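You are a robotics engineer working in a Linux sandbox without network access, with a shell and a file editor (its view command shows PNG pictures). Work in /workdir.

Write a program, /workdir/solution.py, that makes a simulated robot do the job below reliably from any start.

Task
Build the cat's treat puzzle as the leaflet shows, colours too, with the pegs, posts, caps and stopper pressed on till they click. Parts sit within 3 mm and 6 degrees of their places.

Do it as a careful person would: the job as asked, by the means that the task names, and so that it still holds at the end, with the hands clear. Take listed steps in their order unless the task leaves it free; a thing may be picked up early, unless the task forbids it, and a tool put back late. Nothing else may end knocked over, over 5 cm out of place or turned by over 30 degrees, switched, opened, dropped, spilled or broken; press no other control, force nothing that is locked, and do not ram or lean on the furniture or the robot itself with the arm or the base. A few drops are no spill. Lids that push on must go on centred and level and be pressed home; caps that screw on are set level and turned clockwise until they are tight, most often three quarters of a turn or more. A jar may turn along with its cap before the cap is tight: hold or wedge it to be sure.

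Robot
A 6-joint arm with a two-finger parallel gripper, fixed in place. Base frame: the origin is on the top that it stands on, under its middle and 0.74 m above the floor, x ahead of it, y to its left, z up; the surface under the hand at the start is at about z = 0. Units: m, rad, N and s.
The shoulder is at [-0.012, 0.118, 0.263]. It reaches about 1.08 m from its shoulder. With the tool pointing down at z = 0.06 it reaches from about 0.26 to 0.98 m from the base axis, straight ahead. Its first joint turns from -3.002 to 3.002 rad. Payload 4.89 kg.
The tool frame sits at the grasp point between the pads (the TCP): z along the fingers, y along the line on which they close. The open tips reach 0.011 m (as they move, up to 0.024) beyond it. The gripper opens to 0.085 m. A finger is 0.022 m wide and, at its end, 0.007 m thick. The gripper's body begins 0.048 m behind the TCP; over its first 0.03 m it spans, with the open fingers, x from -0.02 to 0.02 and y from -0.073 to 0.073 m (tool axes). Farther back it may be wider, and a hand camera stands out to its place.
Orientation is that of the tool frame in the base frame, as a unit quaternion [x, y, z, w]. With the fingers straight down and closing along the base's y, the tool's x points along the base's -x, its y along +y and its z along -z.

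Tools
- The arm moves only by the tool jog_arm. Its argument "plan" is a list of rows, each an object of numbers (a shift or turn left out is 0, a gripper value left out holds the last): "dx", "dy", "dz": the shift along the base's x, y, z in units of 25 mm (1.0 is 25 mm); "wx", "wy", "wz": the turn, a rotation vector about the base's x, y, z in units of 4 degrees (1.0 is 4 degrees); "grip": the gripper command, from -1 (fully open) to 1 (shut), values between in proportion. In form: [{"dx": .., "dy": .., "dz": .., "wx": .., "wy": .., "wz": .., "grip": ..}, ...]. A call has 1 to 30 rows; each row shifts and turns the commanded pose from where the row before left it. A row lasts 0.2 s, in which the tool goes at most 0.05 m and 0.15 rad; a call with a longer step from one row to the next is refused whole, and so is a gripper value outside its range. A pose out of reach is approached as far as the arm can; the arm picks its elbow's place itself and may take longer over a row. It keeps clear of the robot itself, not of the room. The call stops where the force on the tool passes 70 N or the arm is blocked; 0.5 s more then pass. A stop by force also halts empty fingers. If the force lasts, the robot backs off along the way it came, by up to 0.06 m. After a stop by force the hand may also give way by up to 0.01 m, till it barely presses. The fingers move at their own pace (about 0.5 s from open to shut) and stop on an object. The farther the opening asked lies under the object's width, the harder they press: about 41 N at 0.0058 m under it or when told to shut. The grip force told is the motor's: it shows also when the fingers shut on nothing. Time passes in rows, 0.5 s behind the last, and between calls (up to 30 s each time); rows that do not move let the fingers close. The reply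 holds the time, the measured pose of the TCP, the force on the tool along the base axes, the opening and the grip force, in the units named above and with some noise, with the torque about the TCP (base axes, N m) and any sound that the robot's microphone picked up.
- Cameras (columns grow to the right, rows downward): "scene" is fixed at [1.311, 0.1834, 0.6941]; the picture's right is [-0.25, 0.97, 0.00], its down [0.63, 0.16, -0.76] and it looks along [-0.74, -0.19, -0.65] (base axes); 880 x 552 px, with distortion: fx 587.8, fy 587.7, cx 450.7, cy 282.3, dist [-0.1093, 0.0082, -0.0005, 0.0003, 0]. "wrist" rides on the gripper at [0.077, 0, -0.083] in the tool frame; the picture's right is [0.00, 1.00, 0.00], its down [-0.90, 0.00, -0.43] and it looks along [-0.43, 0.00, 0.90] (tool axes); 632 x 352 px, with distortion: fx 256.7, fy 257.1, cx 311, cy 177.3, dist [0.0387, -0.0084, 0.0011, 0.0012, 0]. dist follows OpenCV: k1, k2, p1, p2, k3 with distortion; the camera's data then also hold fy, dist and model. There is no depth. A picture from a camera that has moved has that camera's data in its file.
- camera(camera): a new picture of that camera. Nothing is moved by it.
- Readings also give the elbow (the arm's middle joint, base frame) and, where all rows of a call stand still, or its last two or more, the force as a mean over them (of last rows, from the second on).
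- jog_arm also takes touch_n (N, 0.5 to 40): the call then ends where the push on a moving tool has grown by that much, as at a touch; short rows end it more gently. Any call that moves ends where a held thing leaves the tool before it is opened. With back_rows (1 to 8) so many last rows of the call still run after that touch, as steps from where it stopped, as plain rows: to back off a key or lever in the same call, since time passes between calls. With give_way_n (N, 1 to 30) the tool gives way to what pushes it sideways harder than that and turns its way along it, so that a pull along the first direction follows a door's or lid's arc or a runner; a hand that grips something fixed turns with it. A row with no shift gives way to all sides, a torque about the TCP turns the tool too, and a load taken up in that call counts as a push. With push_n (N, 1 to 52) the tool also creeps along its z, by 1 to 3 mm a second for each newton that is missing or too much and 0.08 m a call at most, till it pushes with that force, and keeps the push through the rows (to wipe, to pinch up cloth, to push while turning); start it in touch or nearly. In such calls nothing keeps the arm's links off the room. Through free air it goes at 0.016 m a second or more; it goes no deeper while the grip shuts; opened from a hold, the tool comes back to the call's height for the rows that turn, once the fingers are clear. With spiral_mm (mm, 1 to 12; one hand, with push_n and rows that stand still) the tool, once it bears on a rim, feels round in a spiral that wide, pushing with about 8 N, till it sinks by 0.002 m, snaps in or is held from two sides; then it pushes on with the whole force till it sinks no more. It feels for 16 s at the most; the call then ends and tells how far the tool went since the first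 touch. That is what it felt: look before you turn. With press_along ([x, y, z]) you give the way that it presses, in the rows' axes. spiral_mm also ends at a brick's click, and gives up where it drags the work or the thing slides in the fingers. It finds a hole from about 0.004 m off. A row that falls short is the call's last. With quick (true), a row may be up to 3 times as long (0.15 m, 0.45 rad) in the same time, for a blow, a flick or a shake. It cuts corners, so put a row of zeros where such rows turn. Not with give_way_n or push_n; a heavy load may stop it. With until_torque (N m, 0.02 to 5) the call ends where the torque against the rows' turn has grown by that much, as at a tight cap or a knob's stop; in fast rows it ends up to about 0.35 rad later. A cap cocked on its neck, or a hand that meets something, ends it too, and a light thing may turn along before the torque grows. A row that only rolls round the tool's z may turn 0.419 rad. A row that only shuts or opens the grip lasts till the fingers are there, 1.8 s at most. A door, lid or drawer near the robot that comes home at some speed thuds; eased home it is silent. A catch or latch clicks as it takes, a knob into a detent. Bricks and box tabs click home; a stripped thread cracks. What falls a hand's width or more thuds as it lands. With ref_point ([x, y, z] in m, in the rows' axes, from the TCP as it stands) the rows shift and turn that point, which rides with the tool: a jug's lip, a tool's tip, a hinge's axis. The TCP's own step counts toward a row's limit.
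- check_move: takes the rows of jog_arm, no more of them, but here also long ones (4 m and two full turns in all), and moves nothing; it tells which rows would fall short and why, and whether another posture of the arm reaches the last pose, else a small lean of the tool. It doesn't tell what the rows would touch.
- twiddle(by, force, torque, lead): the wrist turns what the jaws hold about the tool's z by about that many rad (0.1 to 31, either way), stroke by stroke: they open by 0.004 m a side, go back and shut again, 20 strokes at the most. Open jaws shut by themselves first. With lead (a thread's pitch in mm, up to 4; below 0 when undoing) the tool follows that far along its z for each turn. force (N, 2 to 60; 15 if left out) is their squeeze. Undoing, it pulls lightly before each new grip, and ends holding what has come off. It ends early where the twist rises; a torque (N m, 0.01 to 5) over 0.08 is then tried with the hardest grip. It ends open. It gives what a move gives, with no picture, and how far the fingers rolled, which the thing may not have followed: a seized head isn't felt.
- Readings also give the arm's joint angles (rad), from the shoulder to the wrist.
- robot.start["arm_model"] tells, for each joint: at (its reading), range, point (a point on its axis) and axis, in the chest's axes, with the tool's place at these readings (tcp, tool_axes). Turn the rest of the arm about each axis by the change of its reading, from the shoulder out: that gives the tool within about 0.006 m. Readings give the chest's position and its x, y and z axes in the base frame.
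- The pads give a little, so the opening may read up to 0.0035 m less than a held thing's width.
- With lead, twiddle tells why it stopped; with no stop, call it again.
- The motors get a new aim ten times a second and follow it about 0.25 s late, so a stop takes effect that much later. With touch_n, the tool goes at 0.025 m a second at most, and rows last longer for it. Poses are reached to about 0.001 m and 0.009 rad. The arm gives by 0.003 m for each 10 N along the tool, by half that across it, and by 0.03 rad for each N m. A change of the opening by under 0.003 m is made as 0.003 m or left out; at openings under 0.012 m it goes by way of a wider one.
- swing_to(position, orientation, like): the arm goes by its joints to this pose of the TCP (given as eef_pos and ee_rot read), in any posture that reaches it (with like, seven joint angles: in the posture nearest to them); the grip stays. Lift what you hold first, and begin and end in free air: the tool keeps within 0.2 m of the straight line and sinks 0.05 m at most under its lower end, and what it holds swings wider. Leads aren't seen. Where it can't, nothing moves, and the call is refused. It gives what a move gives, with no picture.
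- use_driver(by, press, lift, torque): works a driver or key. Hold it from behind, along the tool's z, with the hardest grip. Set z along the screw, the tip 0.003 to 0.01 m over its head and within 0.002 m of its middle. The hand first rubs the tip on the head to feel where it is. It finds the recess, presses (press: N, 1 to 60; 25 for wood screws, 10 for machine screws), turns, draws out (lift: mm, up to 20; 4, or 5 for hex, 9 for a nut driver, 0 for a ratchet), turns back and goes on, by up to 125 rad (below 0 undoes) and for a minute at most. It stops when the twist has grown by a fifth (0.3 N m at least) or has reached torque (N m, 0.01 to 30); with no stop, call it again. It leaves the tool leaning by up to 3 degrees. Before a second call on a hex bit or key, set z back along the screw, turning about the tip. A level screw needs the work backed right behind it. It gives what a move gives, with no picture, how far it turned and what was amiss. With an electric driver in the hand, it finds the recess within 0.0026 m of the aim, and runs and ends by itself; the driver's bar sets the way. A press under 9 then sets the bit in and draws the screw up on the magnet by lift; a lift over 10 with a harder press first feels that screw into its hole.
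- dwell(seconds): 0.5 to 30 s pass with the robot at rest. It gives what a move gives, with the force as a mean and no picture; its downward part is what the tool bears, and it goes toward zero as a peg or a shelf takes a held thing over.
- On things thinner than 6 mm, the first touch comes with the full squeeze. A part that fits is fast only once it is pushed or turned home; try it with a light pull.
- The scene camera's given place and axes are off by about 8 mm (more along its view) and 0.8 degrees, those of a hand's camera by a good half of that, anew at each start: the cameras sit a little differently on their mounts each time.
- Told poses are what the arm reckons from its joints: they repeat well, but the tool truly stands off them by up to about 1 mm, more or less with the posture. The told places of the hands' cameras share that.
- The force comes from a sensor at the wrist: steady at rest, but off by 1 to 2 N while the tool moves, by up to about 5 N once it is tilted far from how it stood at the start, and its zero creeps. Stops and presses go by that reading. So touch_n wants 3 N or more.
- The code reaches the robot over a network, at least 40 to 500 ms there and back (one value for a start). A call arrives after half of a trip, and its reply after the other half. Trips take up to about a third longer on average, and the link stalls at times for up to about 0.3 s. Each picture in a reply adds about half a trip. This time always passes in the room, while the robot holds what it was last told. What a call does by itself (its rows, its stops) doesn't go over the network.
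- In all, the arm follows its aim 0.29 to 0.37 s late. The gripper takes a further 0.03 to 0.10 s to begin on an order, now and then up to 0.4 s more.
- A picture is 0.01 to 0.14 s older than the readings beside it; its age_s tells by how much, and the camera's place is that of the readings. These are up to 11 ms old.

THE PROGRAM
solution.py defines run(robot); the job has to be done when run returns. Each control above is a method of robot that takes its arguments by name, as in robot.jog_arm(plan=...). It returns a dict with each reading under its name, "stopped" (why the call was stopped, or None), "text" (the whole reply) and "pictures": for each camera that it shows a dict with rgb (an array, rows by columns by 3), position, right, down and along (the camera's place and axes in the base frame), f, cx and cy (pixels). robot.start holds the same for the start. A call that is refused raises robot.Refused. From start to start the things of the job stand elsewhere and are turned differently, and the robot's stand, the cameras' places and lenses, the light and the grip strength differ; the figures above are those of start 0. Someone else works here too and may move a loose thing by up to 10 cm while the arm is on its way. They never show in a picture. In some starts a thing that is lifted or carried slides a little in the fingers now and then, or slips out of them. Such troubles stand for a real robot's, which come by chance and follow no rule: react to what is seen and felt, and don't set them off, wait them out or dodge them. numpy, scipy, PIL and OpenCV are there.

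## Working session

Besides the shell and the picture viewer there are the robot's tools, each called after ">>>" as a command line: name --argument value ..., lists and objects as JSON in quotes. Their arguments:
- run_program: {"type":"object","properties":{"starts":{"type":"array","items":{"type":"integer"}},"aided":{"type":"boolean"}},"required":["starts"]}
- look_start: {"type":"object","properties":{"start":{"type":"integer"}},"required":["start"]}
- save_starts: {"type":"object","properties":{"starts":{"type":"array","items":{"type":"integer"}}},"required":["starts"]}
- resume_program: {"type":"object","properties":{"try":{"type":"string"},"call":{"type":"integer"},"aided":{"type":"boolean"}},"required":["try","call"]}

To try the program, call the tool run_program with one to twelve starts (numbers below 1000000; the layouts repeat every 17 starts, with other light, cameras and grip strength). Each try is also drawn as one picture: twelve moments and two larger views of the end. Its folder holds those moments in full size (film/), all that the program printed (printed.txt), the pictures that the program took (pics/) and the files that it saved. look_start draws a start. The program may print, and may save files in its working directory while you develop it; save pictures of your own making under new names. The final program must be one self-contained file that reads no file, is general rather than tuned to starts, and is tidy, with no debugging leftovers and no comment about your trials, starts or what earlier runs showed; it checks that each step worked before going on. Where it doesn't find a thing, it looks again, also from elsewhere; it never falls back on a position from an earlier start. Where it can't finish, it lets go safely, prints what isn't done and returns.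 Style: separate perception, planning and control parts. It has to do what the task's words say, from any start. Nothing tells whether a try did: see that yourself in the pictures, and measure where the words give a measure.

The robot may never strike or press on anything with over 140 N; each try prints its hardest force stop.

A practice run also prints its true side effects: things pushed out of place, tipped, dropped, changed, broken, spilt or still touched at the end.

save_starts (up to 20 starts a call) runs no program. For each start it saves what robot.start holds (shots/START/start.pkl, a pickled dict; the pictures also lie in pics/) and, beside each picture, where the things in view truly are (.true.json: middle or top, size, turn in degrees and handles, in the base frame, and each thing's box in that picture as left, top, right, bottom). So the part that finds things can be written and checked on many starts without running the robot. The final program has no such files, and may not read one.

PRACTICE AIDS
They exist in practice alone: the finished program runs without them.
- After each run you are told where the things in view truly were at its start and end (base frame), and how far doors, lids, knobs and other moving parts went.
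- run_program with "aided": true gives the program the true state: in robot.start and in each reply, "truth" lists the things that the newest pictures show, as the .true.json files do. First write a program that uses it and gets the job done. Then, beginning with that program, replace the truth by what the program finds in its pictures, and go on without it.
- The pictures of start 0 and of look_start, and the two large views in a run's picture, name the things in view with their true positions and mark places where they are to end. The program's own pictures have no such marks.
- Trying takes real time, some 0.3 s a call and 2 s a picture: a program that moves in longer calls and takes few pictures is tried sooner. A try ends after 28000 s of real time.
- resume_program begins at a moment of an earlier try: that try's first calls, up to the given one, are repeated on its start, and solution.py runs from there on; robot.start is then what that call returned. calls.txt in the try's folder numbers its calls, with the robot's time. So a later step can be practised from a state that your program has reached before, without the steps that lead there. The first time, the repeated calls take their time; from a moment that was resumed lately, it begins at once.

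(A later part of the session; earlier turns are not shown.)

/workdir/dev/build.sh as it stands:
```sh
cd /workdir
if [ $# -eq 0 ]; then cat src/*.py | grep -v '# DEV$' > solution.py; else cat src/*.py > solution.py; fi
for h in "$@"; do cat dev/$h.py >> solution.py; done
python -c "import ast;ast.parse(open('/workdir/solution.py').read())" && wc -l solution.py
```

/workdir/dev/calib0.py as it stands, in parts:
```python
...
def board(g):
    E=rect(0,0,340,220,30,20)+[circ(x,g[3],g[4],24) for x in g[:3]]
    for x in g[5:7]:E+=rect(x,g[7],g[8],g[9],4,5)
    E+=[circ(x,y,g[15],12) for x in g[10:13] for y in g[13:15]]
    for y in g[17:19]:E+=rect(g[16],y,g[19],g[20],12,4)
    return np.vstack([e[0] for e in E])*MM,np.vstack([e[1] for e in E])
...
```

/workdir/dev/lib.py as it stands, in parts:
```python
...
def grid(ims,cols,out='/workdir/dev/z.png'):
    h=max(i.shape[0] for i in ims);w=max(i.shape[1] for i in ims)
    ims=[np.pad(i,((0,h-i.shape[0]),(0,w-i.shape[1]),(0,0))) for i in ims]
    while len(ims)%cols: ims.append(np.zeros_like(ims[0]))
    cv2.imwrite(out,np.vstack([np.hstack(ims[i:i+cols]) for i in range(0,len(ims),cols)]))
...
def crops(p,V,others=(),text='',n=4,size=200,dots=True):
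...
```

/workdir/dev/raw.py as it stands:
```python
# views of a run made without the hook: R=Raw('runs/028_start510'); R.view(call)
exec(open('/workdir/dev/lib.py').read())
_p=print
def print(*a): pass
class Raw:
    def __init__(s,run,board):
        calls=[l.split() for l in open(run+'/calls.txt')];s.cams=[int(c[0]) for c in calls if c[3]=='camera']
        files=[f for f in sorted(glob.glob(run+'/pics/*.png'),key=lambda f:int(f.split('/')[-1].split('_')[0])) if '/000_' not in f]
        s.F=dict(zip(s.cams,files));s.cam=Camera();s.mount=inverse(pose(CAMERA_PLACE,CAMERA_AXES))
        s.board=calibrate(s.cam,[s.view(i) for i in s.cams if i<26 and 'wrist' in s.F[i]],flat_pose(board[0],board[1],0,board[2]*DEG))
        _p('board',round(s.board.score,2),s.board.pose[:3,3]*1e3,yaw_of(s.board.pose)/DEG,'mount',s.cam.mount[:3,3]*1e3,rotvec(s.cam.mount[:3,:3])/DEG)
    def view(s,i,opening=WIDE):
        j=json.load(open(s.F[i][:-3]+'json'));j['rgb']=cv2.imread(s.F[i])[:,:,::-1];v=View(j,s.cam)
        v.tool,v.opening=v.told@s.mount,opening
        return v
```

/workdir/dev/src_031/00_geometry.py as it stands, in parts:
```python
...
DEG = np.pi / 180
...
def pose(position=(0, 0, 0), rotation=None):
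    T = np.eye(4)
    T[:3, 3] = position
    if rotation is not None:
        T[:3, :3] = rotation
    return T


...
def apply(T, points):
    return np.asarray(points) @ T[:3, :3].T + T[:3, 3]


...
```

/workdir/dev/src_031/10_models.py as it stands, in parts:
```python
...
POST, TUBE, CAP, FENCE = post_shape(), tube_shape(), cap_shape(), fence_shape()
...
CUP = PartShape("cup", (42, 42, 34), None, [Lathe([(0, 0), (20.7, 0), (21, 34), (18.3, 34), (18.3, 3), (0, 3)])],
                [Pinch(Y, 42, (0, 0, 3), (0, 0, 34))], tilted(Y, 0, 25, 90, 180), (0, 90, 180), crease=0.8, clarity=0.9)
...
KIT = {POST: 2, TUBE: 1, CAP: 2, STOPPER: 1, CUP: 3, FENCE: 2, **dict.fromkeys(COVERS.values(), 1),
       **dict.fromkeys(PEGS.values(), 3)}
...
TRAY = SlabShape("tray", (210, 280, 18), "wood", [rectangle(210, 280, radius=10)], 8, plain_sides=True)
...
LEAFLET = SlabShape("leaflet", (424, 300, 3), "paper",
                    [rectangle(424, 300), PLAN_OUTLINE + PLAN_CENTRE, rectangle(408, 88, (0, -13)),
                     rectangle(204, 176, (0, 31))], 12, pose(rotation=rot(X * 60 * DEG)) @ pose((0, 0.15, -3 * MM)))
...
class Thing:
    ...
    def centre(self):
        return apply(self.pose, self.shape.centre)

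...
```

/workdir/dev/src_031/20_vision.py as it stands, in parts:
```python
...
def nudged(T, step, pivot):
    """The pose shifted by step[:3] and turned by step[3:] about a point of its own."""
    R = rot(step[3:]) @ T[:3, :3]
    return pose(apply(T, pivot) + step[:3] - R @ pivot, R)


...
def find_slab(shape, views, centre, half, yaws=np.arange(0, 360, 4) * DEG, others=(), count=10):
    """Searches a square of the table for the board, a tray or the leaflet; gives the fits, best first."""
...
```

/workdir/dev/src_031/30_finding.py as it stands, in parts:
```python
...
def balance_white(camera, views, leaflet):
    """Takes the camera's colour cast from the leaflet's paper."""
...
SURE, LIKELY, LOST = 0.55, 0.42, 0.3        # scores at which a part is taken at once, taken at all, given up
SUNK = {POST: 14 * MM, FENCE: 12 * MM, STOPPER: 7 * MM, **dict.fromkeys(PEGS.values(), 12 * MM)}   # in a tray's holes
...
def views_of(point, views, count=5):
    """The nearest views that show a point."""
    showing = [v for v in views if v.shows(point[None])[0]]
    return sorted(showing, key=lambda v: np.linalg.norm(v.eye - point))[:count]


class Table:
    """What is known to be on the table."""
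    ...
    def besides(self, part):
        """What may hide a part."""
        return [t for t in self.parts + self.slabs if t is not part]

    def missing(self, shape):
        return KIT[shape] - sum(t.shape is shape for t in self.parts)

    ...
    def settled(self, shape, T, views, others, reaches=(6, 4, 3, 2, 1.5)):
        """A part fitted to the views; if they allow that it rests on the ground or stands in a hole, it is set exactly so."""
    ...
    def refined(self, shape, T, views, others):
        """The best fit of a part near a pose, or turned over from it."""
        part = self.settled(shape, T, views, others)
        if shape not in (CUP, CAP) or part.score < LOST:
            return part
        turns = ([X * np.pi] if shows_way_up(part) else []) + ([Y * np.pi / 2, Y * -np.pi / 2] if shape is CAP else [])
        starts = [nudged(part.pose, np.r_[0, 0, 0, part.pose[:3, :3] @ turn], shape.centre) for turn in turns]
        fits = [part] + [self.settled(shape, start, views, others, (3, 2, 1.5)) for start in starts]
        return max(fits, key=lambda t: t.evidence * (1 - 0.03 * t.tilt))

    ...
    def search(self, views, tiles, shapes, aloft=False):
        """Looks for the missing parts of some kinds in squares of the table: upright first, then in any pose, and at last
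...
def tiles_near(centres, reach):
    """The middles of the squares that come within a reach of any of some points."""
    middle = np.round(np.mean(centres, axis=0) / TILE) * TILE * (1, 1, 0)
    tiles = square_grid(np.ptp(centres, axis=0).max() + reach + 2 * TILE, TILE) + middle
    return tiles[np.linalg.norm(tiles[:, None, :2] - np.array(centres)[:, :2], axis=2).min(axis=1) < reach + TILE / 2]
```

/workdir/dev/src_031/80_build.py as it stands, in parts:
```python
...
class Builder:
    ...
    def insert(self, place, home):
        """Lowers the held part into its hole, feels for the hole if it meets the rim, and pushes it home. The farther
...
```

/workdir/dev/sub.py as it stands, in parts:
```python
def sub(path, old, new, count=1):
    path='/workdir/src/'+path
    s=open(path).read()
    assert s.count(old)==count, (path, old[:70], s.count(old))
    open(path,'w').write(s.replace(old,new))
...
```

View /workdir/dev/z.png

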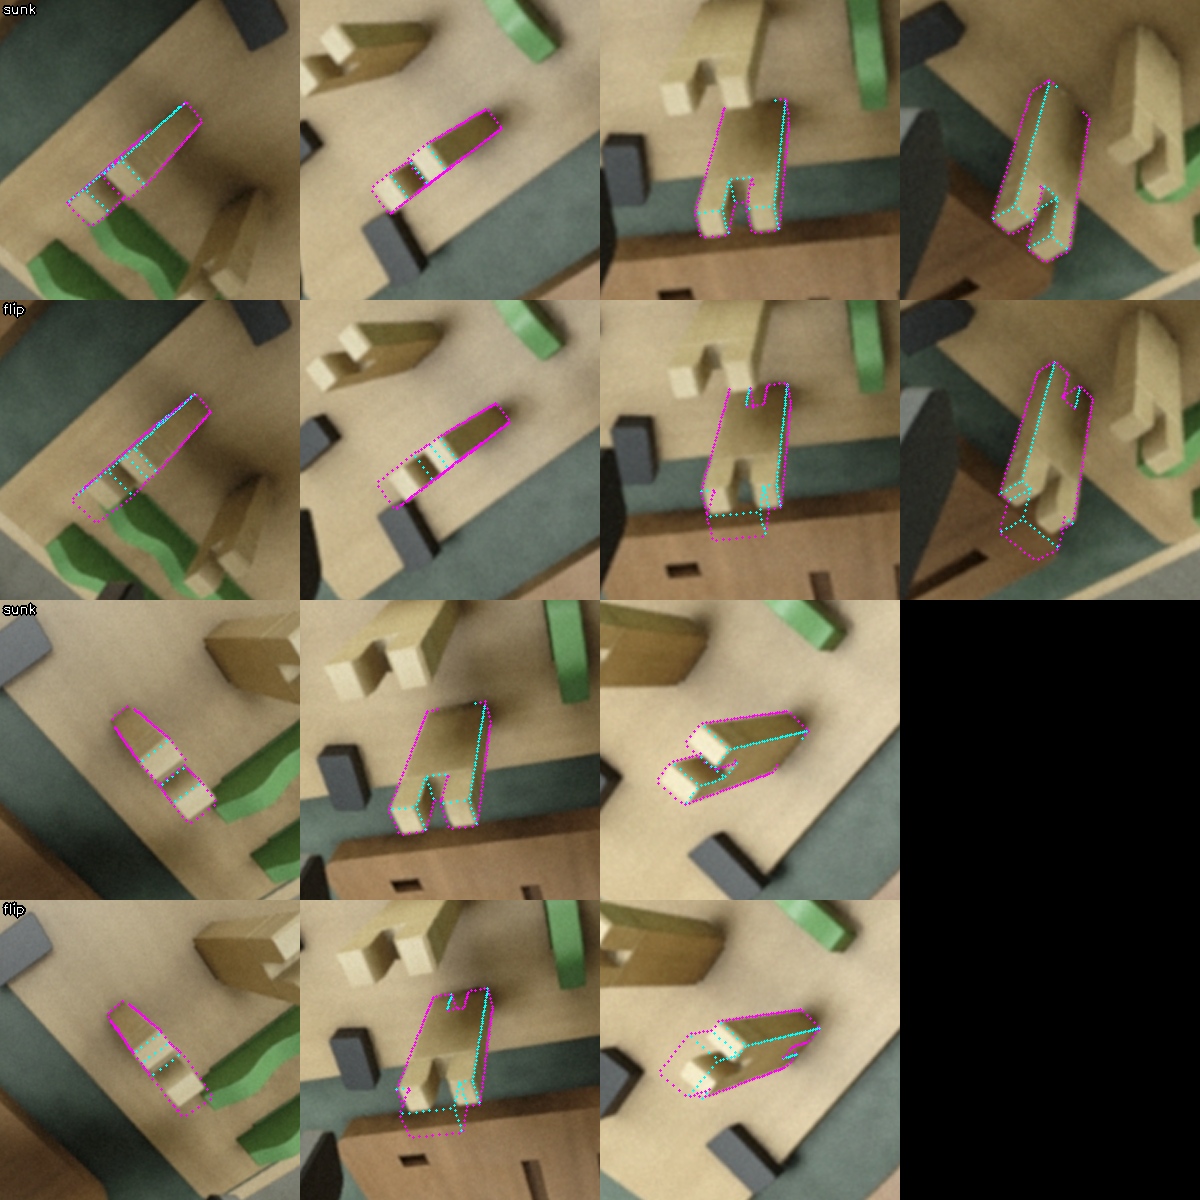

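```bash
cd /workdir && export OMP_NUM_THREADS=1 && nproc && cat > /tmp/e12.py <<'EOF'
import sys; sys.path.insert(0,'/workdir/dev')
from sub import sub
sub('30_finding.py','''        if shape not in (CUP, CAP) or part.score < LOST:''','''        if shape not in (CUP, CAP, POST) or part.score < LOST:''')
sub('30_finding.py','''        starts = [nudged(part.pose, np.r_[0, 0, 0, part.pose[:3, :3] @ turn], shape.centre) for turn in turns]
''','''        pivots = [shape.centre] + ([shape.centre + Z * SUNK[POST] / 2] if shape is POST else [])    # also without its tenon
        starts = [nudged(part.pose, np.r_[0, 0, 0, part.pose[:3, :3] @ turn], pivot) for turn in turns for pivot in pivots]
''')
EOF
python /tmp/e12.py; diff dev/src_031/30_finding.py src/30_finding.py
cat > dev/t_post2.py <<'EOF'
# posts as the survey of a hook-less run finds them
exec(open('/workdir/dev/raw.py').read())
run,bx,by,ba=sys.argv[1],*map(float,sys.argv[2:5])
_q=_p;_p=lambda *a:None
R=Raw(run,(bx,by,ba))
scenes=[i for i in R.cams if 'scene' in R.F[i]];end=[i for i in scenes if i>25][0]
W=[i for i in R.cams if 'wrist' in R.F[i] and i<end]
T=Table();T.board=R.board
lv=R.view([i for i in W if i>scenes[1]][0])
T.leaflet=find_slab(LEAFLET,[lv],R.board.centre,0.5,others=[R.board])[0]
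balance_white(R.cam,[lv],T.leaflet)
for over in (W[-8:-4],W[-4:]):
    V=[R.view(i) for i in over];c=np.mean([v.eye for v in V],axis=0)*(1,1,0)
    T.trays.append(find_slab(TRAY,V,c,0.14,np.arange(0,180,4)*DEG,count=4)[0])
V=[R.view(i) for i in W[-12:-9]+W[-8:]]
centres=[apply(s.pose,(x,y,0)) for s in (T.board,*T.trays) for x in (-.07,.07) for y in (-.08,.08)]
T.search(V,tiles_near(centres,.15),list(KIT))
out=[]
for p in [t for t in T.loose if t.shape is POST]:
    V2=views_of(p.centre,V);alt=[T.settled(POST,nudged(p.pose,np.r_[0,0,0,p.pose[:3,:3]@X*np.pi],POST.centre+Z*d),V2,T.besides(p),(3,2,1.5)).evidence for d in (0,.007)]
    out.append(f'tilt {p.tilt/DEG:.0f} z {p.centre[2]*1e3:.0f} s {p.score:.2f} alt/own {max(alt)/T.settled(POST,p.pose,V2,T.besides(p)).evidence:.2f}')
_q(run[5:],f'b{R.board.score:.2f}',[round(t.score,2) for t in T.trays],' | '.join(out),'missing',[s.name for s in KIT if T.missing(s)])
EOF
for n in 025 027 031; do awk -v n=$n '{sub(/\|.*/,"",$5); print "runs/" n "_start" $1, $3, $4, $5}' dev/ends$n.txt; done > /tmp/list.txt; wc -l /tmp/list.txt
timeout 560 xargs -P $(nproc) -L1 python dev/t_post2.py < /tmp/list.txt 2>&1 | sort
```

```text
1
151c151
<         if shape not in (CUP, CAP) or part.score < LOST:
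---
>         if shape not in (CUP, CAP, POST) or part.score < LOST:
154c154,155
<         starts = [nudged(part.pose, np.r_[0, 0, 0, part.pose[:3, :3] @ turn], shape.centre) for turn in turns]
---
>         pivots = [shape.centre] + ([shape.centre + Z * SUNK[POST] / 2] if shape is POST else [])    # also without its tenon
>         starts = [nudged(part.pose, np.r_[0, 0, 0, part.pose[:3, :3] @ turn], pivot) for turn in turns for pivot in pivots]
32 /tmp/list.txt
025_start301 b0.93 [0.86, 0.85] tilt 0 z 48 s 0.64 alt/own 0.71 | tilt 0 z 48 s 0.63 alt/own 0.52 missing []
025_start302 b0.94 [0.84, 0.86] tilt 0 z 48 s 0.71 alt/own 0.79 | tilt 0 z 48 s 0.73 alt/own 0.70 missing []
025_start303 b0.91 [0.77, 0.78] tilt 0 z 47 s 0.64 alt/own 0.82 | tilt 0 z 47 s 0.64 alt/own 0.64 missing []
025_start304 b0.96 [0.88, 0.9] tilt 0 z 48 s 0.68 alt/own 0.76 | tilt 0 z 48 s 0.63 alt/own 0.63 missing []
025_start305 b0.96 [0.86, 0.89] tilt 0 z 48 s 0.66 alt/own 0.80 | tilt 0 z 48 s 0.66 alt/own 0.61 missing ['blue cover']
025_start306 b0.96 [0.89, 0.89] tilt 0 z 45 s 0.69 alt/own 0.67 | tilt 0 z 48 s 0.68 alt/own 0.60 missing []
025_start307 b0.96 [0.86, 0.84] tilt 0 z 48 s 0.73 alt/own 0.67 | tilt 0 z 48 s 0.68 alt/own 0.81 missing []
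025_start308 b0.94 [0.85, 0.89] tilt 0 z 48 s 0.71 alt/own 0.79 | tilt 0 z 48 s 0.67 alt/own 0.61 missing []
025_start309 b0.92 [0.84, 0.87] tilt 0 z 48 s 0.67 alt/own 0.72 | tilt 0 z 48 s 0.68 alt/own 0.66 missing ['cap']
025_start310 b0.94 [0.86, 0.92] tilt 0 z 48 s 0.69 alt/own 0.83 | tilt 0 z 48 s 0.71 alt/own 0.61 missing []
027_start401 b0.89 [0.82, 0.91] tilt 0 z 48 s 0.63 alt/own 0.67 | tilt 0 z 48 s 0.58 alt/own 0.52 missing ['tall peg']
027_start402 b0.87 [0.8, 0.75] tilt 0 z 48 s 0.60 alt/own 0.71 | tilt 0 z 48 s 0.57 alt/own 0.55 missing []
027_start403 b0.94 [0.85, 0.86] tilt 0 z 49 s 0.75 alt/own 0.86 | tilt 0 z 49 s 0.70 alt/own 0.64 missing []
027_start404 b0.92 [0.84, 0.82] tilt 0 z 48 s 0.68 alt/own 0.75 | tilt 0 z 48 s 0.68 alt/own 0.70 missing []
027_start405 b0.90 [0.72, 0.73] tilt 0 z 48 s 0.59 alt/own 0.74 | tilt 0 z 48 s 0.53 alt/own 0.63 missing ['short peg']
027_start406 b0.94 [0.84, 0.87] tilt 0 z 49 s 0.71 alt/own 0.80 | tilt 0 z 49 s 0.70 alt/own 0.64 missing []
027_start407 b0.92 [0.85, 0.86] tilt 0 z 49 s 0.65 alt/own 0.61 | tilt 0 z 49 s 0.64 alt/own 0.71 missing []
027_start408 b0.92 [0.91, 0.88] tilt 0 z 45 s 0.75 alt/own 0.67 | tilt 0 z 49 s 0.64 alt/own 0.54 missing []
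027_start409 b0.92 [0.86, 0.85] tilt 0 z 48 s 0.69 alt/own 0.75 | tilt 0 z 48 s 0.67 alt/own 0.58 missing []
027_start410 b0.95 [0.82, 0.88] tilt 0 z 48 s 0.70 alt/own 0.71 | tilt 0 z 48 s 0.72 alt/own 0.65 missing []
```

```bash
cd /workdir && export OMP_NUM_THREADS=1; grep ^runs/031 /tmp/list.txt | timeout 560 xargs -L1 python dev/t_post2.py 2>&1 | sort; sh dev/build.sh; python dev/lint.py
```

```text
031_start600 b0.94 [0.85, 0.84] tilt 0 z 48 s 0.76 alt/own 0.81 | tilt 0 z 48 s 0.69 alt/own 0.66 missing ['tall peg']
031_start601 b0.94 [0.81, 0.77] tilt 0 z 49 s 0.67 alt/own 0.73 | tilt 0 z 49 s 0.68 alt/own 0.58 missing []
031_start602 b0.95 [0.84, 0.88] tilt 0 z 48 s 0.74 alt/own 0.63 | tilt 0 z 48 s 0.72 alt/own 0.74 missing []
031_start603 b0.90 [0.77, 0.79] tilt 0 z 49 s 0.63 alt/own 0.57 | tilt 0 z 49 s 0.64 alt/own 0.73 missing []
031_start604 b0.92 [0.82, 0.85] tilt 0 z 49 s 0.67 alt/own 0.82 | tilt 0 z 48 s 0.67 alt/own 0.59 missing []
031_start605 b0.94 [0.91, 0.86] tilt 0 z 49 s 0.72 alt/own 0.78 | tilt 0 z 49 s 0.71 alt/own 0.63 missing []
031_start606 b0.92 [0.84, 0.77] tilt 0 z 49 s 0.67 alt/own 0.66 | tilt 0 z 49 s 0.66 alt/own 0.72 missing []
031_start607 b0.92 [0.83, 0.84] tilt 0 z 49 s 0.70 alt/own 0.70 | tilt 0 z 49 s 0.69 alt/own 0.59 missing []
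031_start608 b0.96 [0.87, 0.89] tilt 0 z 48 s 0.72 alt/own 0.76 | tilt 0 z 48 s 0.70 alt/own 0.67 missing []
031_start609 b0.88 [0.83, 0.79] tilt 0 z 48 s 0.64 alt/own 0.77 | tilt 0 z 48 s 0.59 alt/own 0.60 missing []
031_start610 b0.95 [0.87, 0.9] tilt 0 z 48 s 0.72 alt/own 0.76 | tilt 0 z 49 s 0.71 alt/own 0.66 missing []
031_start611 b0.95 [0.87, 0.85] tilt 0 z 48 s 0.72 alt/own 0.77 | tilt 0 z 48 s 0.71 alt/own 0.66 missing []
2875 solution.py
undefined []
attrs []
unused ['run']
long []
```

```bash
cd /workdir && export OMP_NUM_THREADS=1 && head -9 dev/t_post.py > dev/t_post3.py && cat >> dev/t_post3.py <<'EOF'
ims=[]
for calls,c in (((85,88,91),(0.15,-0.40,0)),((128,130,132),(0.71,-0.46,0)),((142,144,146),(0.71,-0.46,0)),((177,179,181),(0.71,-0.46,0))):
    W=[R.view(i) for i in calls];T.loose=[]
    T.search(W,tiles_near([np.array(c)],0.08),[POST])
    for p in [t for t in T.loose if t.tilt>1]:
        alt=[T.settled(POST,nudged(p.pose,np.r_[0,0,0,p.pose[:3,:3]@X*np.pi],POST.centre+Z*d),W,T.besides(p),(3,2,1.5)) for d in (0,.007)]
        _p(calls,round(p.tilt/DEG),round(p.score,2),round(p.evidence),[round(a.evidence) for a in alt],p.centre*1e3,p.pose[:3,2])
        ims+=crops(p,W,T.besides(p),str(calls[0]),3,300)
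grid(ims,6)
EOF
python dev/t_post3.py
```

```text
board 0.9 [ 435.28 -477.36    0.21] -0.10995118134710195 mount [-2.42 -2.33  7.16] [-0.57 -0.17 -0.44]
(85, 88, 91) 90 0.67 184 [68, 113] [ 167.04 -403.79   32.65] [ 0.5  -0.87  0.  ]
(128, 130, 132) 90 0.66 142 [81, 82] [ 687.34 -466.27   32.66] [1.   0.01 0.  ]
(142, 144, 146) 90 0.63 152 [65, 82] [ 687.08 -466.48   32.67] [1.   0.01 0.  ]
(177, 179, 181) 90 0.71 200 [75, 105] [ 687.23 -466.21   32.66] [ 1.    0.01 -0.  ]
(177, 179, 181) 91 0.56 100 [89, 60] [ 742.92 -547.45   27.46] [-1.   -0.   -0.01]
```

View /workdir/dev/z.png

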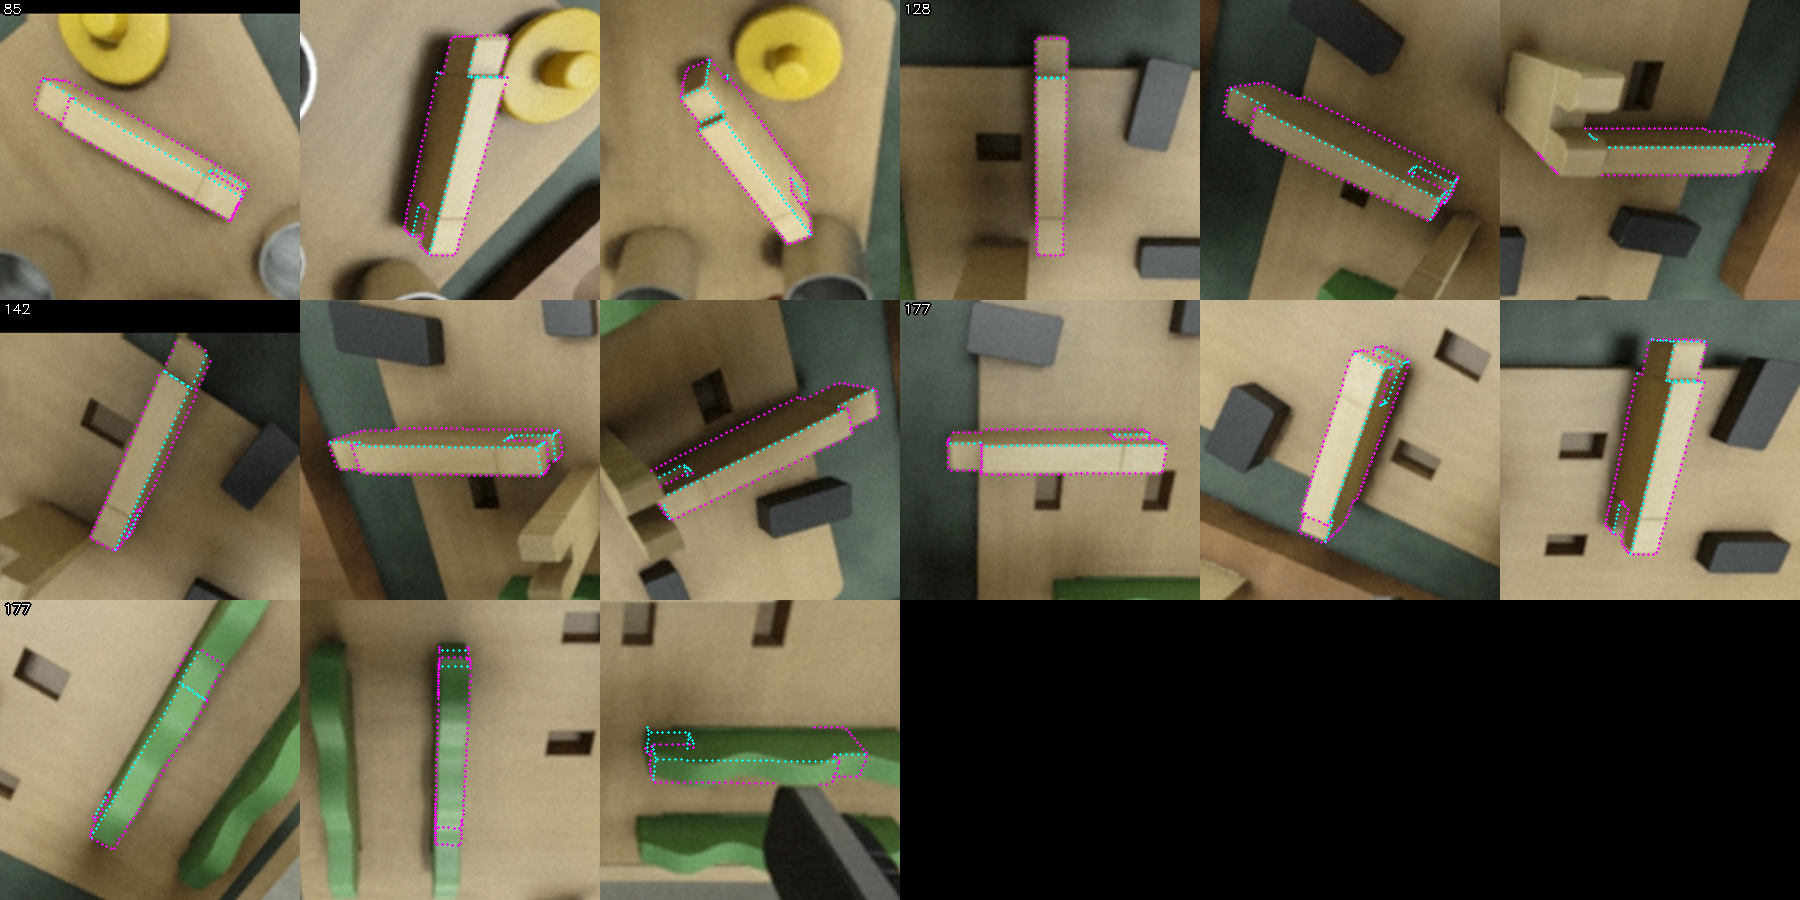

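```bash
cd /workdir && cp -r src dev/src_032 && cp solution.py dev/solution_032.py && grep -c "DEV" solution.py
```

```text
0
```

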